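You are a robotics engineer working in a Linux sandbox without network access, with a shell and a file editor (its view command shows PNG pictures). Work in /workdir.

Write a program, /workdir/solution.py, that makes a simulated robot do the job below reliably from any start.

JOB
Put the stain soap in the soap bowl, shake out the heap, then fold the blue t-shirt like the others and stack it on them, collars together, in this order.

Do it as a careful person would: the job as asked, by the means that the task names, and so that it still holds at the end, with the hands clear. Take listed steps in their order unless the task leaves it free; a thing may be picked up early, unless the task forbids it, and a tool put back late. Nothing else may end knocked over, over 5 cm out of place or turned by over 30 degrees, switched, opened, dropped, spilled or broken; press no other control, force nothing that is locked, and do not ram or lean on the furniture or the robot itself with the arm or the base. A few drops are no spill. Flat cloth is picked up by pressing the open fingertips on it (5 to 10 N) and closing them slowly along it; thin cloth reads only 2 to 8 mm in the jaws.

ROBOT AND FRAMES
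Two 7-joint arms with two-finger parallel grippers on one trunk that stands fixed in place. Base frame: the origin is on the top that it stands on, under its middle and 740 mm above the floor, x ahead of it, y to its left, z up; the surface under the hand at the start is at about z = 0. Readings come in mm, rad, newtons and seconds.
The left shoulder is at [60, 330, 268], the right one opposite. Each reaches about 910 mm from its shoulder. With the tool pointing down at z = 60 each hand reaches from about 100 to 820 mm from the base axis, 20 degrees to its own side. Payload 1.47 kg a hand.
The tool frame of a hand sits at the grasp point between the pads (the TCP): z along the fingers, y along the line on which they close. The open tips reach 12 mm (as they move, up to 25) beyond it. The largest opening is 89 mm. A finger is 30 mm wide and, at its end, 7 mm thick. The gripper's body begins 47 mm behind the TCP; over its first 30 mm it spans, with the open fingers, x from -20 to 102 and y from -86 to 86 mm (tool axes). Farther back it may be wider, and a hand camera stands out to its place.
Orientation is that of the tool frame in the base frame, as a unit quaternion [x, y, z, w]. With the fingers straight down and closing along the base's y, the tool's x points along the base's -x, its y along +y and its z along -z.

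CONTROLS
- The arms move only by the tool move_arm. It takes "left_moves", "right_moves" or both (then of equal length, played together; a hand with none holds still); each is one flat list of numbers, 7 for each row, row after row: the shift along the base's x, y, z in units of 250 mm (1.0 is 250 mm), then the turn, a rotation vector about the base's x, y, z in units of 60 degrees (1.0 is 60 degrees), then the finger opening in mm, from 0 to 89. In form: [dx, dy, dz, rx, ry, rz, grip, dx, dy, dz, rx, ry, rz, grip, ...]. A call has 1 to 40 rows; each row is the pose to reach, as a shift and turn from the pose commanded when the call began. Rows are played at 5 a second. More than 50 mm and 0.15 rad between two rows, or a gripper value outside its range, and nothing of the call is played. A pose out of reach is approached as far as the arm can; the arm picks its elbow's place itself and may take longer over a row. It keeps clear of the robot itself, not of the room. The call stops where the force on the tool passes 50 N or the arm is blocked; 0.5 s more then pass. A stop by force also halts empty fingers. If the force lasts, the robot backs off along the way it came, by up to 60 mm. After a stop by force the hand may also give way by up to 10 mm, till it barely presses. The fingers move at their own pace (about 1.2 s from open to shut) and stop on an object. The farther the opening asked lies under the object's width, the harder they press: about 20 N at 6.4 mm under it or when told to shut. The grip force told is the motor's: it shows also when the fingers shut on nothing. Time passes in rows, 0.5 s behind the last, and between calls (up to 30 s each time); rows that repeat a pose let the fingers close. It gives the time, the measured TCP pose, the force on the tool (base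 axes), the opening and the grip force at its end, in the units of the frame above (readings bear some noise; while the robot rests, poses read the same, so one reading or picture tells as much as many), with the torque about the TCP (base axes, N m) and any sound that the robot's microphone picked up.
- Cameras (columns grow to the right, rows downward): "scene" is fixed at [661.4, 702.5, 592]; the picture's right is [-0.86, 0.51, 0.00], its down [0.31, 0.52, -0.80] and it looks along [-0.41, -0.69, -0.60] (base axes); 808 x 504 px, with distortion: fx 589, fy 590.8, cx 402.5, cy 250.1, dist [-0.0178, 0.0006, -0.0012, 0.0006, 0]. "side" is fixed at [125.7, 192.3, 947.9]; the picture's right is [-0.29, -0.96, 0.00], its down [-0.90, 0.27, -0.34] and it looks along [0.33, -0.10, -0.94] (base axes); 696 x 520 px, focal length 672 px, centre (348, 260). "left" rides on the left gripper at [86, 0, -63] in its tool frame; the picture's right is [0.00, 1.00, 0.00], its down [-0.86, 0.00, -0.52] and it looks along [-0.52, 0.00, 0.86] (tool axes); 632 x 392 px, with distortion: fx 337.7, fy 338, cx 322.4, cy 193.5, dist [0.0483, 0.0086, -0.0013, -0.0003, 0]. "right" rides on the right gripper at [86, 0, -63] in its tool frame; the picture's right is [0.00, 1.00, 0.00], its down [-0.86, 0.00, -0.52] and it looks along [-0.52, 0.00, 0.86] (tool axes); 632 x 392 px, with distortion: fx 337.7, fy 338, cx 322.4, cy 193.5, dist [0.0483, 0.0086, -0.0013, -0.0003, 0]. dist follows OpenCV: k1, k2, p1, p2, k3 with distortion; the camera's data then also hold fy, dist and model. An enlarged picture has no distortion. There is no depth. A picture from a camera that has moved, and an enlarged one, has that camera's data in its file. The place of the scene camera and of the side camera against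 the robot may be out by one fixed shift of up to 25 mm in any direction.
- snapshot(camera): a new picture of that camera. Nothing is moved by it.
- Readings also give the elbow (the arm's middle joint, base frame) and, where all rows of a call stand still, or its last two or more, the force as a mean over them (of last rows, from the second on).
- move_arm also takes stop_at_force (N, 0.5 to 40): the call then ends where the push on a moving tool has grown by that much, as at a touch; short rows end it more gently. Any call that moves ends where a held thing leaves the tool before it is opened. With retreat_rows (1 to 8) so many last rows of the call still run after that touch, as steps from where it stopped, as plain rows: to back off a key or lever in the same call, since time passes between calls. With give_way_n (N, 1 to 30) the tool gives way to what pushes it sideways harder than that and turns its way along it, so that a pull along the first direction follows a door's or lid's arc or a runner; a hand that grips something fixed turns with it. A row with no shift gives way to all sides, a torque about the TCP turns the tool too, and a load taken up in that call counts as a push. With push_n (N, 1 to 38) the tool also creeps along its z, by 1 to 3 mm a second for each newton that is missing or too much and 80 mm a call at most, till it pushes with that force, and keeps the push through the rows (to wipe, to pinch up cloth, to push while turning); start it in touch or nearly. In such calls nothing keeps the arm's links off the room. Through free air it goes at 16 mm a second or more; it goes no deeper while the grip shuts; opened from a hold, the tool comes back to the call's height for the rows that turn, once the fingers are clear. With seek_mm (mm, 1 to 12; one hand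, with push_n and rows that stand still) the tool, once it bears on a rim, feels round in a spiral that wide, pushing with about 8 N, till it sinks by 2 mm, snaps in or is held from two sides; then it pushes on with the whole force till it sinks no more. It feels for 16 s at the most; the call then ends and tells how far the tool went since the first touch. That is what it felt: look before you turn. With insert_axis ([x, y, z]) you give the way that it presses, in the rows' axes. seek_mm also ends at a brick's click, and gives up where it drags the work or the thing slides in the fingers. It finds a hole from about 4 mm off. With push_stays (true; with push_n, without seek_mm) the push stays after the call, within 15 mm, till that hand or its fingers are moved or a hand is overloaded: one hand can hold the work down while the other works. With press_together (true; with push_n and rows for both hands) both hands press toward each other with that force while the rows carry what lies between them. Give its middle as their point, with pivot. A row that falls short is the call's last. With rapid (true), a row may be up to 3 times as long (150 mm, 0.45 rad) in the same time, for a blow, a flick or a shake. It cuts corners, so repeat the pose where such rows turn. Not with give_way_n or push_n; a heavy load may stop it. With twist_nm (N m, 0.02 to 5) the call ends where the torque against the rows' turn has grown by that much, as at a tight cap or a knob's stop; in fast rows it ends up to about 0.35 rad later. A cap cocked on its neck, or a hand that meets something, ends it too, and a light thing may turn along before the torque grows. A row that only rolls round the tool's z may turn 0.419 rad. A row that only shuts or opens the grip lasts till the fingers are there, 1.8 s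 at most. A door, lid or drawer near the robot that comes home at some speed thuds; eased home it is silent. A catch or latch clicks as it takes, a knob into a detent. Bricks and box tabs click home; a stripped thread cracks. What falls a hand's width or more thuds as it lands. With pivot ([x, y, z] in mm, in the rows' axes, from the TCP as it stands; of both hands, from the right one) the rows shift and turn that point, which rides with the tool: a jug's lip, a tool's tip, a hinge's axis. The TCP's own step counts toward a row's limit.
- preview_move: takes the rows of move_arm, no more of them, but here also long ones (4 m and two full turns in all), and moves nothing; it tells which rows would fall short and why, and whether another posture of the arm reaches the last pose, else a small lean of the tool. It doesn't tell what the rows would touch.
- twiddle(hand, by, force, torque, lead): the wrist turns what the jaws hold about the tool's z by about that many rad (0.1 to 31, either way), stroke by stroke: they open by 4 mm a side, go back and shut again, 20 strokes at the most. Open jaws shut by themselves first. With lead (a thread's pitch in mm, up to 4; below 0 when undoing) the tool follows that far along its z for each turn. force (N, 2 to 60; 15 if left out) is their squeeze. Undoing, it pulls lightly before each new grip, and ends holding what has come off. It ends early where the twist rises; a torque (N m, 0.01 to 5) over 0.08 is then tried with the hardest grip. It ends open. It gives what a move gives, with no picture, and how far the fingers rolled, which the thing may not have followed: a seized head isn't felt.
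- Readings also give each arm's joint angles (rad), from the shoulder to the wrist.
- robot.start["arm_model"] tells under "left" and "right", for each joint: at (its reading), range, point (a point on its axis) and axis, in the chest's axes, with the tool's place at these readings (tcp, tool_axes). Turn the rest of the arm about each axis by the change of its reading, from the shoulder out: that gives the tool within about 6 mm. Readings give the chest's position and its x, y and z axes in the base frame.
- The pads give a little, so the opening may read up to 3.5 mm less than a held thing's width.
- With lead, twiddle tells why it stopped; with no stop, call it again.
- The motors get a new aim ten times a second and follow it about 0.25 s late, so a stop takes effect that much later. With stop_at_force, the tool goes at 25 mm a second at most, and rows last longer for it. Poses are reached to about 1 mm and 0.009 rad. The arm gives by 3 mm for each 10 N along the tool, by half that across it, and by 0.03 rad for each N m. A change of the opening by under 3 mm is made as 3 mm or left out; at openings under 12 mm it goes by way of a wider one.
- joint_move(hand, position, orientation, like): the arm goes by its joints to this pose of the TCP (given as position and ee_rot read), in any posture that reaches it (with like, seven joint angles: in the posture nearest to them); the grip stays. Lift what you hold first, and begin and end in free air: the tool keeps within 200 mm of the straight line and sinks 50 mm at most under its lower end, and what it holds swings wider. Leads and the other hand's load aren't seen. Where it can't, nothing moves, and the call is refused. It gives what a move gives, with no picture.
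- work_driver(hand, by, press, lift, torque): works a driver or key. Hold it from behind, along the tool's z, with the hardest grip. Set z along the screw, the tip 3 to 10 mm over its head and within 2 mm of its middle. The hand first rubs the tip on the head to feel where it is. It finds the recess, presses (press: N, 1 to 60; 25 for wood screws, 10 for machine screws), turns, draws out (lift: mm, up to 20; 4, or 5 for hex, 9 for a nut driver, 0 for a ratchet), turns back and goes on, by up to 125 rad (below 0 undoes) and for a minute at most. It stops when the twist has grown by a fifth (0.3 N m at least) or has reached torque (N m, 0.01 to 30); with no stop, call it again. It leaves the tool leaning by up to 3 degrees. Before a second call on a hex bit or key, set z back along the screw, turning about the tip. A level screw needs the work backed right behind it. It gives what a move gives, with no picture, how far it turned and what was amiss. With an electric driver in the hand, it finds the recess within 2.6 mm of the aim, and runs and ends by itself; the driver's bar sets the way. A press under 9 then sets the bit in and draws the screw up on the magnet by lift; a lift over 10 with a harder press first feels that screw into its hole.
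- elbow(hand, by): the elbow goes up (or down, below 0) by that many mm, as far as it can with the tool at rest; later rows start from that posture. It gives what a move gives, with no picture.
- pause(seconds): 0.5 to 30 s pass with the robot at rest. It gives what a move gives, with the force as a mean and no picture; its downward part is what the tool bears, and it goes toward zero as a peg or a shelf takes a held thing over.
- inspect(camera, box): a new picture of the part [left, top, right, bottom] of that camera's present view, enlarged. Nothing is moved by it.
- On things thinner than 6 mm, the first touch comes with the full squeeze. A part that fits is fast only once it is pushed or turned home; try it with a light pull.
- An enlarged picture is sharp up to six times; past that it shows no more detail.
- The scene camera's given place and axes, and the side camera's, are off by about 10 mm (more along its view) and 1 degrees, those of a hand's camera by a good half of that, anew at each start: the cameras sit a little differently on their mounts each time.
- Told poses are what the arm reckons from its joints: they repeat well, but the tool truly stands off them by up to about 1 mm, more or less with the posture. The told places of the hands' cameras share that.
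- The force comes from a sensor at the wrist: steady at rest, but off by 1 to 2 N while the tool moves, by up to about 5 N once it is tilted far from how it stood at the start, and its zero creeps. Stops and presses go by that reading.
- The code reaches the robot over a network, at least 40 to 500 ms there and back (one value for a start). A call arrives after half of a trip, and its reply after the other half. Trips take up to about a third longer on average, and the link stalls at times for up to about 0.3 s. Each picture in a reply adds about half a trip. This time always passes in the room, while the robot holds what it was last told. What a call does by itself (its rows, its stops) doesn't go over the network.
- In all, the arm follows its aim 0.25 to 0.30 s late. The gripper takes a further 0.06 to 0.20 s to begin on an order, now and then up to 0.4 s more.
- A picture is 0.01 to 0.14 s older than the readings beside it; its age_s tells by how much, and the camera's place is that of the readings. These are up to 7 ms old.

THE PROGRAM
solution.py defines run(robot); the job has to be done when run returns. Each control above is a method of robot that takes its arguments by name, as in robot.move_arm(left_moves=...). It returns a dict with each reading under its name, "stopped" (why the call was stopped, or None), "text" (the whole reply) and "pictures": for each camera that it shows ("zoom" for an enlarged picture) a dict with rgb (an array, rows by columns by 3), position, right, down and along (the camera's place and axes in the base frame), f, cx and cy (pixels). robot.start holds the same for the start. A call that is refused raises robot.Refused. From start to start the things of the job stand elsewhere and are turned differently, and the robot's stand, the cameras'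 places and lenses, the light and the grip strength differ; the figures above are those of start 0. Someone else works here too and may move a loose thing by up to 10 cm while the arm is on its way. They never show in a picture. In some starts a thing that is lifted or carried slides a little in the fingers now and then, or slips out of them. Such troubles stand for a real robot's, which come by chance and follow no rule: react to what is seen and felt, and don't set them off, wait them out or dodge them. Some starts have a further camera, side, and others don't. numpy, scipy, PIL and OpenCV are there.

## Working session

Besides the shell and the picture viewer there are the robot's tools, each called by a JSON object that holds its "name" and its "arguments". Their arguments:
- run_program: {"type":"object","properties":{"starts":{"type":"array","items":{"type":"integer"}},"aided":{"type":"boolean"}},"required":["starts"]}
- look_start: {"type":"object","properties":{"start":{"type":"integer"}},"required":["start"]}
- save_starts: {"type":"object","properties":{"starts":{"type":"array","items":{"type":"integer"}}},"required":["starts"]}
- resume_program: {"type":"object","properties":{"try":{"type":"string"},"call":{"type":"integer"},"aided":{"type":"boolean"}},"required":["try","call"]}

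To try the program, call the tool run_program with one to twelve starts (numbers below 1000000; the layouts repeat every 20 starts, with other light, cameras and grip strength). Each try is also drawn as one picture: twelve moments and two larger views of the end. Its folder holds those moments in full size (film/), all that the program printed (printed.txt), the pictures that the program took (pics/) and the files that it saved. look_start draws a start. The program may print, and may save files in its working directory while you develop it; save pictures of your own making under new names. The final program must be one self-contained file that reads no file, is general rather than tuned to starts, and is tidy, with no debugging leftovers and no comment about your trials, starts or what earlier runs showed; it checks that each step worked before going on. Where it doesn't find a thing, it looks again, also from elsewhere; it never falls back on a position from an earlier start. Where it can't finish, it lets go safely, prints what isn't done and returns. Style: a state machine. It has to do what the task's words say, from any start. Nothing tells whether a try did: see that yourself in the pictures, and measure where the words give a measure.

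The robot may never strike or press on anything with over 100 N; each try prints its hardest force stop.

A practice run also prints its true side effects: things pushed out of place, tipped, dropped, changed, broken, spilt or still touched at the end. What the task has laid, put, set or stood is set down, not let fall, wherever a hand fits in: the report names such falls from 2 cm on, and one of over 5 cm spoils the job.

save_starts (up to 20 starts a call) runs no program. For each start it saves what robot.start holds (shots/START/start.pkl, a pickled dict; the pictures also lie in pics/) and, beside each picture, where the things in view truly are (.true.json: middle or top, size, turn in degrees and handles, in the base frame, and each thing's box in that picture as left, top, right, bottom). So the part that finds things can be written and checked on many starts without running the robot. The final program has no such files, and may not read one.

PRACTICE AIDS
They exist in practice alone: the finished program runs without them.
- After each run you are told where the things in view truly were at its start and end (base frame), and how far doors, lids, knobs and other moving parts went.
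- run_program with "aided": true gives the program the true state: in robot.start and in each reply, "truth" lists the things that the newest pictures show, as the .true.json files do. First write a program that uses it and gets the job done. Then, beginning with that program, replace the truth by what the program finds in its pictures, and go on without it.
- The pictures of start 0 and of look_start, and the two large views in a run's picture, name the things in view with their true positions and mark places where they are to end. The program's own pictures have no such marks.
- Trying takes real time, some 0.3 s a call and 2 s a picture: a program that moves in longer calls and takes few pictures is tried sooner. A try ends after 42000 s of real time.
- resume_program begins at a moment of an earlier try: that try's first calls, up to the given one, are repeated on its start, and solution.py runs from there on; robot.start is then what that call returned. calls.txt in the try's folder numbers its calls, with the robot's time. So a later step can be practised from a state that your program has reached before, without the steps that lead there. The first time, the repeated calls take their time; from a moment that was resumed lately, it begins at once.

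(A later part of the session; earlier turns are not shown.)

```bash
cd /workdir && ls && wc -l src/* && cat src/a_motion.py
```

```text
__pycache__
dev
pics
runs
shots
solution.py
src
src_011
src_013
start0
tools
view
  353 src/a_motion.py
  293 src/b_sight.py
  111 src/c_cloth.py
  212 src/d_hands.py
   77 src/dev_log.py
   22 src/dev_resume.py
  187 src/e4.py
   11 src/e5.py
  348 src/e_job.py
    5 src/v009.py
   15 src/v011.py
    7 src/x1.py
    8 src/x2.py
   21 src/x3.py
 1670 total
import collections
import itertools

import cv2
import numpy as np
from scipy import ndimage
from scipy.optimize import least_squares
from scipy.spatial.transform import Rotation as Rot

HANDS = ('left', 'right')
OTHER = {'left': 'right', 'right': 'left'}
SIDE = {'left': 1, 'right': -1}
TIP = 24.0                      # the shut fingertips reach this far beyond the TCP
DOWN = Rot.from_quat([1, 0, 0, 0])
SOAP = (70.0, 45.0, 25.0)
BOWL_RADIUS, BOWL_HEIGHT = 63.0, 35.0
PILE_HEIGHT = 41.0
HEM = 345.0                     # the t-shirt is about this wide
CLEAR = 38.0                    # a pinch keeps this far from the bowl and the pile


class Trouble(Exception):
    """A step went wrong in a way that calls for letting go and looking again."""


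def unit(degrees):
    return np.array([np.cos(np.radians(degrees)), np.sin(np.radians(degrees))])


def heading(v):
    return float(np.degrees(np.arctan2(v[1], v[0])))


def wrap(angle, period=360.0):
    return (angle + period / 2) % period - period / 2


def norm(v):
    return np.linalg.norm(v, axis=-1)


def at(xy, z):
    return np.array([xy[0], xy[1], z], float)


def tool(camera, lean=0.0, toward=None):
    """Fingers down with the hand camera on the side `camera`, then leaning to the heading `toward`."""
    axis = at(unit((camera if toward is None else toward) - 90), 0)
    return Rot.from_rotvec(np.radians(lean) * axis) * Rot.from_euler('z', camera, degrees=True) * DOWN


def tcp_of(pose):
    return pose[0] - TIP * pose[1].apply([0, 0, 1])


def between(a, b, share):
    turn = (b[1] * a[1].inv()).as_rotvec()
    return a[0] + share * (b[0] - a[0]), Rot.from_rotvec(share * turn) * a[1]


class Arm:
    """Kinematics of one arm, for many postures at once."""

    def __init__(self, model, chest):
        self.zero = np.array(model['at'])
        self.limits = np.array(model['range'])
        self.points = np.array(model['point']) + chest
        self.axes = np.array(model['axis']) / norm(np.array(model['axis']))[:, None]
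        self.tcp = np.array(model['tcp']) + chest
        self.frame = Rot.from_matrix(np.array(model['tool_axes']).T).as_matrix()
        self.skew = [np.cross(np.eye(3), a) for a in self.axes]
        self.base = self.points[0, :2]

    def forward(self, q):
        turn, shift = np.tile(np.eye(3), (len(q), 1, 1)), np.zeros((len(q), 3))
        points, axes = [], []
        for i, k in enumerate(self.skew):
            points.append(turn @ self.points[i] + shift)
            axes.append(turn @ self.axes[i])
            a = (q[:, i] - self.zero[i])[:, None, None]
            turn = turn @ (np.eye(3) + np.sin(a) * k + (1 - np.cos(a)) * (k @ k))
            shift = points[-1] - turn @ self.points[i]
        return turn @ self.tcp + shift, turn @ self.frame, np.stack(points, 1), np.stack(axes, 1)

    def inverse(self, q, tcp, frame, steps, freedom=(1, 1, .4, 1, 1, 1, 1)):
        """Damped least squares from q; gives the postures and what is left of the error."""
        weight = np.array(freedom)
        for step in range(steps + 1):
            t, m, points, axes = self.forward(q)
            error = np.c_[(tcp - t) / 300, Rot.from_matrix(frame @ m.transpose(0, 2, 1)).as_rotvec()]
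            if step == steps:
                return q, norm(error)
            jac = np.concatenate([np.cross(axes, t[:, None] - points) / 300, axes], 2) * weight[:, None] ** .5
            gain = np.linalg.solve(jac.transpose(0, 2, 1) @ jac + 5e-4 * np.eye(6), error[..., None])
            dq = (jac @ gain)[..., 0] * weight ** .5
            q = np.clip(q + dq / np.maximum(1, abs(dq).max(1, keepdims=True) / .4), *self.limits.T)

    def posture(self, tcp, frame):
        """The elbow-up posture for each pose."""
        out = tcp[:, :2] - self.base
        bearing = np.arctan2(out[:, 1], out[:, 0])
        spin = np.arctan2(frame[:, 1, 0], frame[:, 0, 0]) - bearing
        q = np.tile([0, 0, 0, 1.9, 0, 1.2, 0], (len(tcp), 1))
        axes = self.forward(q[:1])[3][0]
        q[:, 0] = bearing * np.sign(axes[0, 2])
        q[:, 6] = wrap(spin, 2 * np.pi) * np.sign(axes[6, 2])
        return self.inverse(q, tcp, frame, 12, (1, 1, .02, 1, 1, 1, 1))

    def balls(self, q):
        """The arm as balls (x, y, z, radius): column, upper arm, forearm, wrist, gripper and camera."""
        t, m, p, _ = self.forward(q)
        y, z = m[:, :, 1], m[:, :, 2]
        camera = t + m @ [86, 0, -70]
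        rods = [(p[:, 0] - [0, 0, 230], p[:, 0], 95, 4), (p[:, 0], p[:, 2], 60, 5), (p[:, 3], p[:, 4], 55, 6),
                (p[:, 4] + 20 * z, t - 180 * z, 50, 2), (t - 150 * z, t - 85 * z, 44, 2),
                (t - 55 * z - 42 * y, t - 55 * z + 42 * y, 26, 3), (camera, camera, 24, 1), (t - 15 * z, t, 20, 2)]
        return np.stack([np.c_[a + k * (b - a), np.full(len(q), r)]
                         for a, b, r, n in rods for k in np.linspace(0, 1, n)], 1)

    def follow(self, paths, counts):
        """Tracks paths of fingertip poses; gives for each its first posture, its strain and its balls."""
        tips = np.array([[p[0] for p in path] for path in paths])
        turns = [Rot.concatenate([path[k][1] for path in paths]) for k in range(len(paths[0]))]
        frame = turns[0].as_matrix()
        q, miss = self.posture(tips[:, 0] - TIP * frame[:, :, 2], frame)
        postures, jump = [q], np.zeros(len(paths))
        for k, count in enumerate(counts):
            turn = (turns[k + 1] * turns[k].inv()).as_rotvec()
            for share in np.arange(1, count + 1) / count:
                frame = (Rot.from_rotvec(share * turn) * turns[k]).as_matrix()
                tip = tips[:, k] + share * (tips[:, k + 1] - tips[:, k])
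                q, error = self.inverse(q, tip - TIP * frame[:, :, 2], frame, 4)
                miss, jump = np.maximum(miss, error), np.maximum(jump, abs(q - postures[-1]).max(1))
                postures.append(q)
        q = np.stack(postures, 1)
        balls = self.balls(q.reshape(-1, 7)).reshape(*q.shape[:2], -1, 4)
        over = lambda x: np.maximum(x, 0).reshape(len(paths), -1).max(1)
        room = np.minimum(q - self.limits[:, 0], self.limits[:, 1] - q)
        hand, links = balls[:, :, 15:], balls[:, :, 9:17]
        strain = (2000 * over(miss - .004) + 30 * over(jump - .6) + 100 * over(.12 - room) + 30 * over(1.0 - q[..., 3])
                  + 20 * over(.45 - abs(q[..., 5])) + 5 * over(abs(q[..., 6]) - 2.4)
                  + over(90 + links[..., 3] - links[..., 2]) / 5 + over(38 - hand[:, :, :-2, 2])
                  + over(85 + hand[..., 3] - norm(hand[..., :2] - self.base) - np.maximum(hand[..., 2] - 330, 0)) / 2
                  + over(85 + balls[:, :, 9:, 3] - norm(balls[:, :, 9:, :2])) / 2)
        return q[:, 0], strain, balls


def gap(a, b):
    """Least distance between two arms' balls that move in step."""
    return (norm(a[..., :, None, :3] - b[..., None, :, :3]) - a[..., :, None, 3] - b[..., None, :, 3]).min()


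class Option:
    """One way for a hand to do a step: a path of fingertip poses, its cost and the choices behind it."""

    def __init__(self, path, cost=0.0, **choices):
        self.path, self.cost, self.posture = path, cost, None
        self.__dict__.update(choices)


class Plan:
    """The options chosen for the working hands, and where an idle hand waits."""

    def __init__(self, options, idle, cost, choice=None):
        self.options, self.idle, self.cost, self.choice = options, idle, cost, choice
        self.hands = list(options)

    def part(self, first, last=None):
        return {hand: option.path[first:last] for hand, option in self.options.items()}


def cheapest(plans):
    return min(plans, key=lambda plan: plan.cost, default=Plan({}, {}, np.inf))


class Rig:
    """The two arms, moved by fingertip poses."""

    def __init__(self, robot):
        self.robot, self.last = robot, robot.start
        chest = np.array(robot.start['chest position'])
        self.arms = {h: Arm(robot.start['arm_model'][h], chest) for h in HANDS}
        self.pose = {h: self.measured(h) for h in HANDS}
        self.grip = {h: min(89.0, round(self.opening(h))) for h in HANDS}
        self.obstacles = []                         # each is a function for the distance from its outline, and its height

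    def measured(self, hand):
        turn = Rot.from_quat(self.last[hand + '_ee_rot'])
        return np.array(self.last[hand + '_position']) + TIP * turn.apply([0, 0, 1]), turn

    def opening(self, hand):
        return self.last[hand + '_opening']

    def force(self, hand):
        return np.array(self.last[hand + '_force'])

    def joints(self, hand):
        return np.array(self.last[hand + '_joint angles'])

    @staticmethod
    def rest_pose(hand, aside=False):
        if aside:
            return np.array([250.0, 540.0 * SIDE[hand], 400.0]), tool(45 * SIDE[hand], 10)
        return np.array([330.0, 390.0 * SIDE[hand], 380.0]), tool(10 * SIDE[hand], 10)

    def choose(self, options):
        """The cheapest Plan whose options are in reach and keep the arms clear of each other."""
        paths = [o.path for group in options.values() for o in group]
        tips = np.array([[p[0] for p in path] for path in paths])
        turns = [Rot.concatenate([path[k][1] for path in paths]) for k in range(tips.shape[1])]
        counts = [int(max(norm(tips[:, k + 1] - tips[:, k]).max() / 90,
                          (turns[k + 1] * turns[k].inv()).magnitude().max() / .35)) + 1 for k in range(len(turns) - 1)]
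        ranked = []
        for hand in HANDS:
            group = options.get(hand) or [Option([self.rest_pose(hand, aside)], float(aside)) for aside in (False, True)]
            postures, strain, balls = self.arms[hand].follow([o.path for o in group], counts if hand in options else [])
            total, low = strain + [o.cost for o in group], balls[:, :, 17:]
            for outside, height in self.obstacles:
                room = np.hypot(np.maximum(outside(low[..., :2]), 0), np.maximum(low[..., 2] - height, 0)) - low[..., 3]
                total += 4 * np.maximum(CLEAR - 24 - room.min((1, 2)), 0)
            ranked.append([(total[i], group[i], postures[i], balls[i].astype(np.float32)) for i in np.argsort(total)[:14]])
        best, best_cost = None, np.inf
        for left, right in sorted(itertools.product(*ranked), key=lambda pair: pair[0][0] + pair[1][0]):
            cost = left[0] + right[0]
            if cost >= best_cost:
                break
            cost += max(0, 60 - gap(left[3], right[3])) ** 2 / 70
            if cost < best_cost:
                best, best_cost = dict(zip(HANDS, (left, right))), cost
        for _, option, posture, _ in best.values():
            option.posture = posture
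        return Plan({h: best[h][1] for h in options}, {h: best[h][1] for h in HANDS if h not in options}, best_cost, options)

    def assign(self, jobs, options):
        """Deals the jobs out to the hands in the cheapest way; options(hand, job) lists the ways to do one."""
        return cheapest(self.choose({hand: options(hand, job) for hand, job in zip(order, jobs)})
                        for order in itertools.permutations(HANDS, len(jobs)))

    def refine(self, plan, option, spread):
        """Improves a plan by trying options near its own; option(hand, x) makes one from a vector of numbers."""
        rng = np.random.default_rng(0)
        for scale in np.geomspace(1.3, .4, 12):
            steps = lambda: scale * spread * rng.normal(size=(13, len(spread))) * (rng.random((13, len(spread))) < .4)
            plan = self.choose({h: [o] + [option(h, o.x + step) for step in steps()] for h, o in plan.options.items()})
        return plan

    def rows(self, hand, steps):
        tcp, turn = tcp_of(self.pose[hand]), self.pose[hand][1]
        return [float(v) for pose, grip in steps
                for v in (*(tcp_of(pose) - tcp) / 250, *(pose[1] * turn.inv()).as_rotvec() / (np.pi / 3), grip)]

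    def play(self, plan, **how):
        """Plays rows of (pose, opening) for one or both hands; raises Trouble where they fall short."""
        total = len(next(iter(plan.values())))
        size = -(-total // -(-total // 40))
        touching = 'push_n' in how or 'stop_at_force' in how
        for first in range(0, total, size):
            part = {hand: steps[first:first + size] for hand, steps in plan.items()}
            try:
                self.last = self.robot.move_arm(**{h + '_moves': self.rows(h, s) for h, s in part.items()}, **how)
            except self.robot.Refused as refusal:
                raise Trouble(str(refusal))
            short = False
            for hand, steps in part.items():
                aim, self.grip[hand] = steps[-1]
                now = self.measured(hand)
                off = norm(now[0] - aim[0]) > 14 or (now[1] * aim[1].inv()).magnitude() > .08
                self.pose[hand] = now if off or touching or self.last['stopped'] else aim
                short |= off
            if not touching and (short or self.last['stopped']):
                raise Trouble(self.last['stopped'] or 'a move fell short')

    def move(self, paths, grip=None, step=48.0, hold=0, **how):
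        """Moves the hands in step through their fingertip poses, by at most `step` mm a row."""
        turn = min(.44, step * .003) if step > 50 else .145
        now, plan = {h: self.pose[h] for h in paths}, {h: [] for h in paths}
        grips = {h: self.grip[h] if grip is None else grip for h in paths}
        for aims in zip(*paths.values()):
            aims = dict(zip(paths, aims))
            count = 1
            for hand, aim in aims.items():
                angle = (aim[1] * now[hand][1].inv()).magnitude()
                count = max(count, int((norm(aim[0] - now[hand][0]) + TIP * angle) / step) + 1, int(angle / turn) + 1)
            for hand, aim in aims.items():
                plan[hand] += [(between(now[hand], aim, k / count), grips[hand]) for k in range(1, count + 1)]
            now = aims
        if step > 50:
            how['rapid'] = True
        self.play({h: steps + steps[-1:] * hold for h, steps in plan.items()}, **how)

    def shift(self, hands, by, **how):
        self.move({h: [(self.pose[h][0] + by, self.pose[h][1])] for h in hands}, **how)

    def set_grip(self, hands, opening):
        self.play({h: [(self.pose[h], opening)] for h in hands})

    def jump(self, hand, pose, posture=None):
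        """Goes by the joints to a pose in free air; by rows along the same way where that is refused."""
        arm, tcp = self.arms[hand], tcp_of(pose)
        if posture is None:
            posture = arm.posture(tcp[None], pose[1].as_matrix()[None])[0][0]
        if abs(posture - self.joints(hand)).max() < .25 and norm(pose[0] - self.pose[hand][0]) < 5:
            return
        try:
            self.last = self.robot.joint_move(hand=hand, position=tcp.tolist(), orientation=pose[1].as_quat().tolist(),
                                              like=[float(v) for v in posture])
        except self.robot.Refused:
            tcps, frames, _, _ = arm.forward(np.linspace(self.joints(hand), posture, 8)[1:-1])
            tips = tcps + TIP * frames[:, :, 2]
            tips[:, 2] = np.maximum(tips[:, 2], min(pose[0][2], self.pose[hand][0][2]))
            return self.move({hand: list(zip(tips, Rot.from_matrix(frames))) + [pose]})
        self.pose[hand] = pose
        if self.last['stopped'] or norm(self.measured(hand)[0] - pose[0]) > 14:
            self.pose[hand] = self.measured(hand)
            raise Trouble(self.last['stopped'] or 'a move fell short')

    def rest(self, hands=HANDS):
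        for hand in sorted(hands, key=lambda h: -self.pose[h][0][2]):
            self.jump(hand, self.rest_pose(hand))

    def approach(self, plan, opening):
        """Brings the working hands to their first poses, by way of their own sides, and an idle hand to rest."""
        if len(plan.hands) == 2 or all(self.pose[h][0][2] < 350 for h in HANDS):
            self.rest()
        for hand, option in plan.idle.items():
            if norm(self.pose[OTHER[hand]][0] - option.path[0][0]) < 330:
                self.rest(plan.hands)
            self.jump(hand, option.path[0], option.posture)
        if any(abs(self.grip[h] - opening) > 2 for h in plan.hands):
            self.set_grip(plan.hands, opening)
        for hand, option in plan.options.items():
            self.jump(hand, option.path[0], option.posture)

    def begin(self, plan, opening):
        """Approaches a plan's first poses; takes other options for a hand whose path fails the robot's own preview."""
        first = plan
        for _ in range(8):
            self.approach(plan, opening)
            rows = {h + '_moves': self.rows(h, [(pose, self.grip[h]) for pose in path]) for h, path in plan.part(1).items()}
            try:
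                told = self.robot.preview_move(**rows)['text']
            except self.robot.Refused:
                return plan
            short = [hand for hand in plan.hands if hand + ' hand would fall short' in told]
            if not short:
                return plan
            for hand in short:
                plan.options[hand].cost += 100
            plan = self.choose(plan.choice)
            if plan.cost > first.cost + 40:
                break
        self.approach(first, opening)
        return first
```

```bash
cd /workdir && cat src/d_hands.py
```

```text
LEANS = ((0, 0), (20, 2), (35, 6), (-15, 3))        # leans of the tool about the closing line, with their costs
FEASIBLE = 40.0                                     # a plan that costs more is not carried out


class Style:
    """How cloth is pinched and let go; lengths in mm."""

    def __init__(self, bite, thick=3.0, land=12.0, loss=0.0, follow=45.0, rise=3.0, diagonal=False):
        self.bite, self.diagonal = bite, diagonal   # the jaws' opening; whether they close across a corner
        self.thick, self.land = thick, land         # the cloth's height at the pinch; the fingertips' at the end
        self.loss = loss                            # the length that the pinch gathers up
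        self.follow, self.rise = follow, rise       # how far the loosened fingers go on, and up

    def pinch(self, edge, out, side=None):
        """The point and closing heading for an edge facing `out`, by a corner on its `side` if there is one."""
        inset = self.bite / 2 - 7
        if side is None:
            return edge - inset * out, heading(out)
        return edge - inset * out - 17 * side, heading(out + self.diagonal * side)


HEAP = Style(45, thick=15, land=14, follow=0)
FETCH = Style(45, thick=45, land=25, follow=0)
HEM_LAY = Style(45, land=12, follow=20)
FLAP_HEM = Style(45, land=12, loss=36)
FLAP_SLEEVE = Style(45, thick=5, land=20, loss=20)
HALF = Style(45, thick=10, land=24, loss=15, diagonal=True)
PACKET = Style(70, thick=18, land=PILE_HEIGHT + 27, loss=32, follow=40, rise=30)


def touching(xy, z, turn, opening=0.0):
    """The pose in which the lowest corner of a fingertip is at height z."""
    x, y, _ = abs(turn.as_matrix()[2])
    return at(xy, z + 13 * x + (opening / 2 + 5) * y), turn


def backed(pose, by):
    """The pose drawn back along the fingers."""
    return pose[0] - by * pose[1].apply([0, 0, 1]), pose[1]


def leaving(xy, way, turn, style):
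    """The last poses of a path: down, on along `way` while the cloth slides out, and up."""
    end = xy + style.follow * way
    return [touching(xy, style.land, turn, 16), touching(end, style.land + style.rise, turn, 16), (at(end, style.land + 110), turn)]


class Hands:
    """Plans and carries out the ways of handling the shirt."""

    def __init__(self, rig):
        self.rig = rig

    def clear_of(self, pinch):
        """The pinch, moved away from the bowl and the pile as far as the fingers need."""
        point, closing = pinch
        for outside, _ in self.rig.obstacles:
            away = outside(point + np.eye(2)) - outside(point)
            point = point + np.clip(CLEAR - outside(point), 0, 60) * away
        return point, closing

    def take(self, plan):
        """Presses the open fingertips on the cloth and shuts them; gives the plan as it is then followed."""
        rig = self.rig
        plan = rig.begin(plan, max(o.style.bite for o in plan.options.values()))
        rig.move({h: [(o.path[1][0] + [0, 0, o.style.thick + 4], o.path[1][1])] for h, o in plan.options.items()})
        wait = 4 + int(max(o.style.thick for o in plan.options.values()) / 4)
        rig.play({h: [(rig.pose[h], rig.grip[h])] * wait + [(rig.pose[h], 0)] for h in plan.hands}, push_n=7)
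        if any(rig.pose[h][0][2] - o.path[1][0][2] > max(o.style.thick, 17) for h, o in plan.options.items()):
            raise Trouble('the fingers did not get down')
        self.check_hold(plan)
        return plan

    def check_hold(self, plan):
        if min(self.rig.opening(hand) for hand in plan.hands) < .8:
            raise Trouble('no cloth in the jaws')

    def release(self, ends):
        """Loosens the jaws at the first of three poses, lets the cloth slide out up to the second and rises."""
        rows = {}
        for hand, (first, second, third) in ends.items():
            loose = max(self.rig.opening(hand) + 11, 16)
            rows[hand] = ([(first, loose), (between(first, second, .5), loose), (second, loose), (second, loose + 14)]
                          + [(between(second, third, k / 3), loose + 14) for k in (1, 2, 3)])
        self.rig.play(rows)

    def carry_out(self, plan, pause=None):
        """Pinches, follows the paths, with a stop before the pose `pause` for the cloth to hang still, and lets go."""
        plan = self.take(plan)
        for first, last in ((2, pause), (pause, -2)) if pause else ((2, -2),):
            self.rig.move(plan.part(first, last), step=35)
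            self.check_hold(plan)
        self.release(plan.part(-3))

    def lay_path(self, hand, way, spot, span, style):
        """Picks up a point, hangs the shirt out and draws it down over the table toward the spot."""
        point, camera, lean, turn, pitch, last_lean, far = way
        over = lambda along, z: at(spot.point(along, SIDE[hand] * span / 2), z)
        bearing = heading(over(350, 0)[:2] - self.rig.arms[hand].base)
        toward = bearing - np.clip(wrap(bearing - spot.angle), -20, 20)
        first, high, last = tool(camera, lean), tool(camera + turn, pitch, toward), tool(camera + turn, last_lean)
        return [(at(point, 170), first), touching(point, 0, first), (at(point, 170), first), (over(250, 610), high),
                (over(far, 540), high), (over(far - 40, 420), high), (over(250, 170), tool(camera + turn, 20, toward)),
                (over(80, 50), last)] + leaving(over(10, 0)[:2], -spot.axes[0], last, style)

    def plan_lay(self, pinches, spot, style, span=None):
        """The pinches are the left hand's and the right one's: with a span the hem's corners, else any two points."""
        turn = wrap(spot.angle + 90 - heading(pinches[0][0] - pinches[1][0]))

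        def options(hand, pinch, far):
            (point, closing), found = self.clear_of(pinch), []
            for flip, (lean, cost), (last, more), pitch, extra in itertools.product(
                    (90, -90), LEANS, LEANS[::3], (40, 58), (0,) if span else (0, 45, -45)):
                way = point, closing + flip, lean, turn + extra, pitch, last, far
                cost += more + abs(extra) / 20 + (540 - far) / 20 * bool(span) + max(abs(turn) - 100, 0) / 2
                found.append(Option(self.lay_path(hand, way, spot, span or 450, style), cost, way=way, style=style, span=span))
            return found

        return cheapest(self.rig.choose({hand: options(hand, pinch, far) for hand, pinch in zip(HANDS, pinches)})
                        for far in ((540, 460) if span else (480,)) if abs(turn) <= 140)

    def lay(self, plan, spot):
        """Lifts the shirt by two points, pulls it taut, shakes it and lays it down."""
        rig, plan = self.rig, self.take(plan)
        part = lambda width, first, last=None: {h: self.lay_path(h, o.way, spot, width, o.style)[first:last]
                                                for h, o in plan.options.items()}
        apart, span = lambda: norm(rig.pose['left'][0] - rig.pose['right'][0]), plan.options['left'].span
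        rig.move(part(span or min(apart() + 70, 400), 2, 4), step=80)
        self.check_hold(plan)
        if not span:
            rig.move(part(465, 3, 4), stop_at_force=2.5)
            span = apart() - 15
        swings = [at(along * spot.axes[0], z) for along, z in ((0, 0), (70, -40), (-50, -10), (70, -40), (-50, -10), (70, -40), (0, 0))]
        rig.play({h: [((pose[0] + swing, pose[1]), 0) for swing in swings] for h, (pose,) in part(span, 3, 4).items()}, rapid=True)
        self.check_hold(plan)
        rig.move(part(span, 4, 9), step=70)
        self.release(part(span, 8))

    def plan_fetch(self, point, z, spot):
        """One hand lifts the shirt by a point at height z and draws it down over the spot."""
        def options(hand, _):
            found, base = [], self.rig.arms[hand].base
            for turn, (lean, cost) in itertools.product((0, 45, -45, 90, -90), LEANS):
                first = tool(heading(point - base) + turn, lean, heading(point - base))
                high, last = (tool(heading(spot.point(300, 0) - base), k) for k in (35, 10))
                path = [(at(point, z + 170), first), touching(point, z, first), (at(point, z + 200), first),
                        (at(point, 520), tool(heading(point - base) + turn, 40, heading(point - base))), (at(spot.point(300, 0), 520), high)]
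                found.append(Option(path + leaving(spot.point(140, 0), -spot.axes[0], last, FETCH), cost + abs(turn) / 45, style=FETCH))
            return found

        return self.rig.assign([point], options)

    def plan_fold(self, jobs):
        """Each job (pinch, landing point, style) takes cloth over a fold line in an arc."""
        def options(hand, job):
            (start, closing), end, style = job
            radius, way, found = norm(end - start) / 2, (end - start) / norm(end - start), []
            turn = -2 * wrap(closing - heading(way), 180) * style.diagonal
            for flip, (lean, cost), (last_lean, more) in itertools.product((90, -90), LEANS, LEANS):
                first, last = tool(closing + flip, lean), tool(closing + flip + turn, last_lean)
                arc = [(at(start + (end - start) * s, 8 + radius * k + style.land * s), between((start, first), (end, last), s)[1])
                       for s, k in ((.12, .4), (.35, .7), (.6, .66), (.85, .3))]
                path = [(at(start, 130), first), touching(start, 0, first)] + arc + leaving(end, way, last, style)
                found.append(Option(path, cost + more, style=style))
            return found

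        return self.rig.assign(jobs, options)

    def plan_carry(self, packet, edges, pile):
        """Hangs the packet from two points of its collar end and lays it on the pile, fold first.

        At the pinch, at the touch-down and at the end each tool has a tilt toward the fold, a roll and a twist.
        Where the pile's far edge is out of reach, the packet hangs askew and touches down with one corner."""
        sides = dict(zip(HANDS, (1, -1) if abs(wrap(pile.angle)) < 60 else (-1, 1)))
        toward = sides[max(HANDS, key=lambda hand: norm(pile.centre - self.rig.arms[hand].base))]
        wanted, spread = np.array([12, 0, 0, 25, 0, 0, 22, 0, 0]), np.array([5, 9, 9, 22, 25, 14, 18, 22, 12])

        def option(hand, x, skew):
            def turn(frame, tilt, roll, twist):
                return tool(frame.angle + 90 * sides[hand] + twist, np.hypot(tilt, roll), frame.angle + heading((tilt, roll)))

            def hung(share, rise):
                ahead = unit(pile.angle + toward * skew * share)
                hanging = share * max((pile.point(packet.length / 2, k * packet.width / 2) - end) @ ahead for k in (1, -1))
                return at(end + hanging * ahead, PILE_HEIGHT + hanging + rise), turn(pile, *(share * x[3:6] + (1 - share) * x[6:]))

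            start = PACKET.pinch(edges[sides[hand]], -packet.axes[0])[0]
            along, across = packet.local(start) + [PACKET.loss, 0]
            end, length, first = pile.point(along, across), packet.length / 2 - along, turn(packet, *x[:3])
            lifted, over = (at(start + length * packet.axes[0], length + 40), turn(packet, 20, *x[1:3])), hung(1, 45)
            middle = between(lifted, over, .5)
            path = [(at(start, 140), first), touching(start, 0, first), (at(start + 15 * packet.axes[0], 45), first), lifted,
                    (middle[0] + [0, 0, 30], middle[1]), over, hung(1, 0), hung(.5, 12)]
            off = (x - wanted - [0, 0, 0, 0, 0, x[2], 0, 0, x[2]]) / spread
            return Option(path + leaving(end, -pile.axes[0], turn(pile, *x[6:]), PACKET), off @ off + skew / 4, x=x, style=PACKET, skew=skew)

        def guesses(hand):
            leans = []
            for along in (packet.length / 2, 60 - packet.length / 2):
                out = pile.point(along, 74 * sides[hand]) - self.rig.arms[hand].base
                leans.append(np.clip((norm(out) - 665) / 3.2, 15, 70) * unit(heading(out) - pile.angle))
            return [np.r_[8, 0, twist, *(leans[0] + [more, 0]), twist, *(leans[1] + [more, 0]), twist]
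                    for twist in (0, 20, -20) for more in (0, 15)]

        plans = []
        for skew in (0, 12, 24):
            if cheapest(plans).cost > 20 + skew / 2:
                plan = self.rig.choose({h: [option(h, x, skew) for x in guesses(h)] for h in HANDS})
                plans.append(self.rig.refine(plan, lambda hand, x: option(hand, x, skew), spread))
        return cheapest(plans)
```

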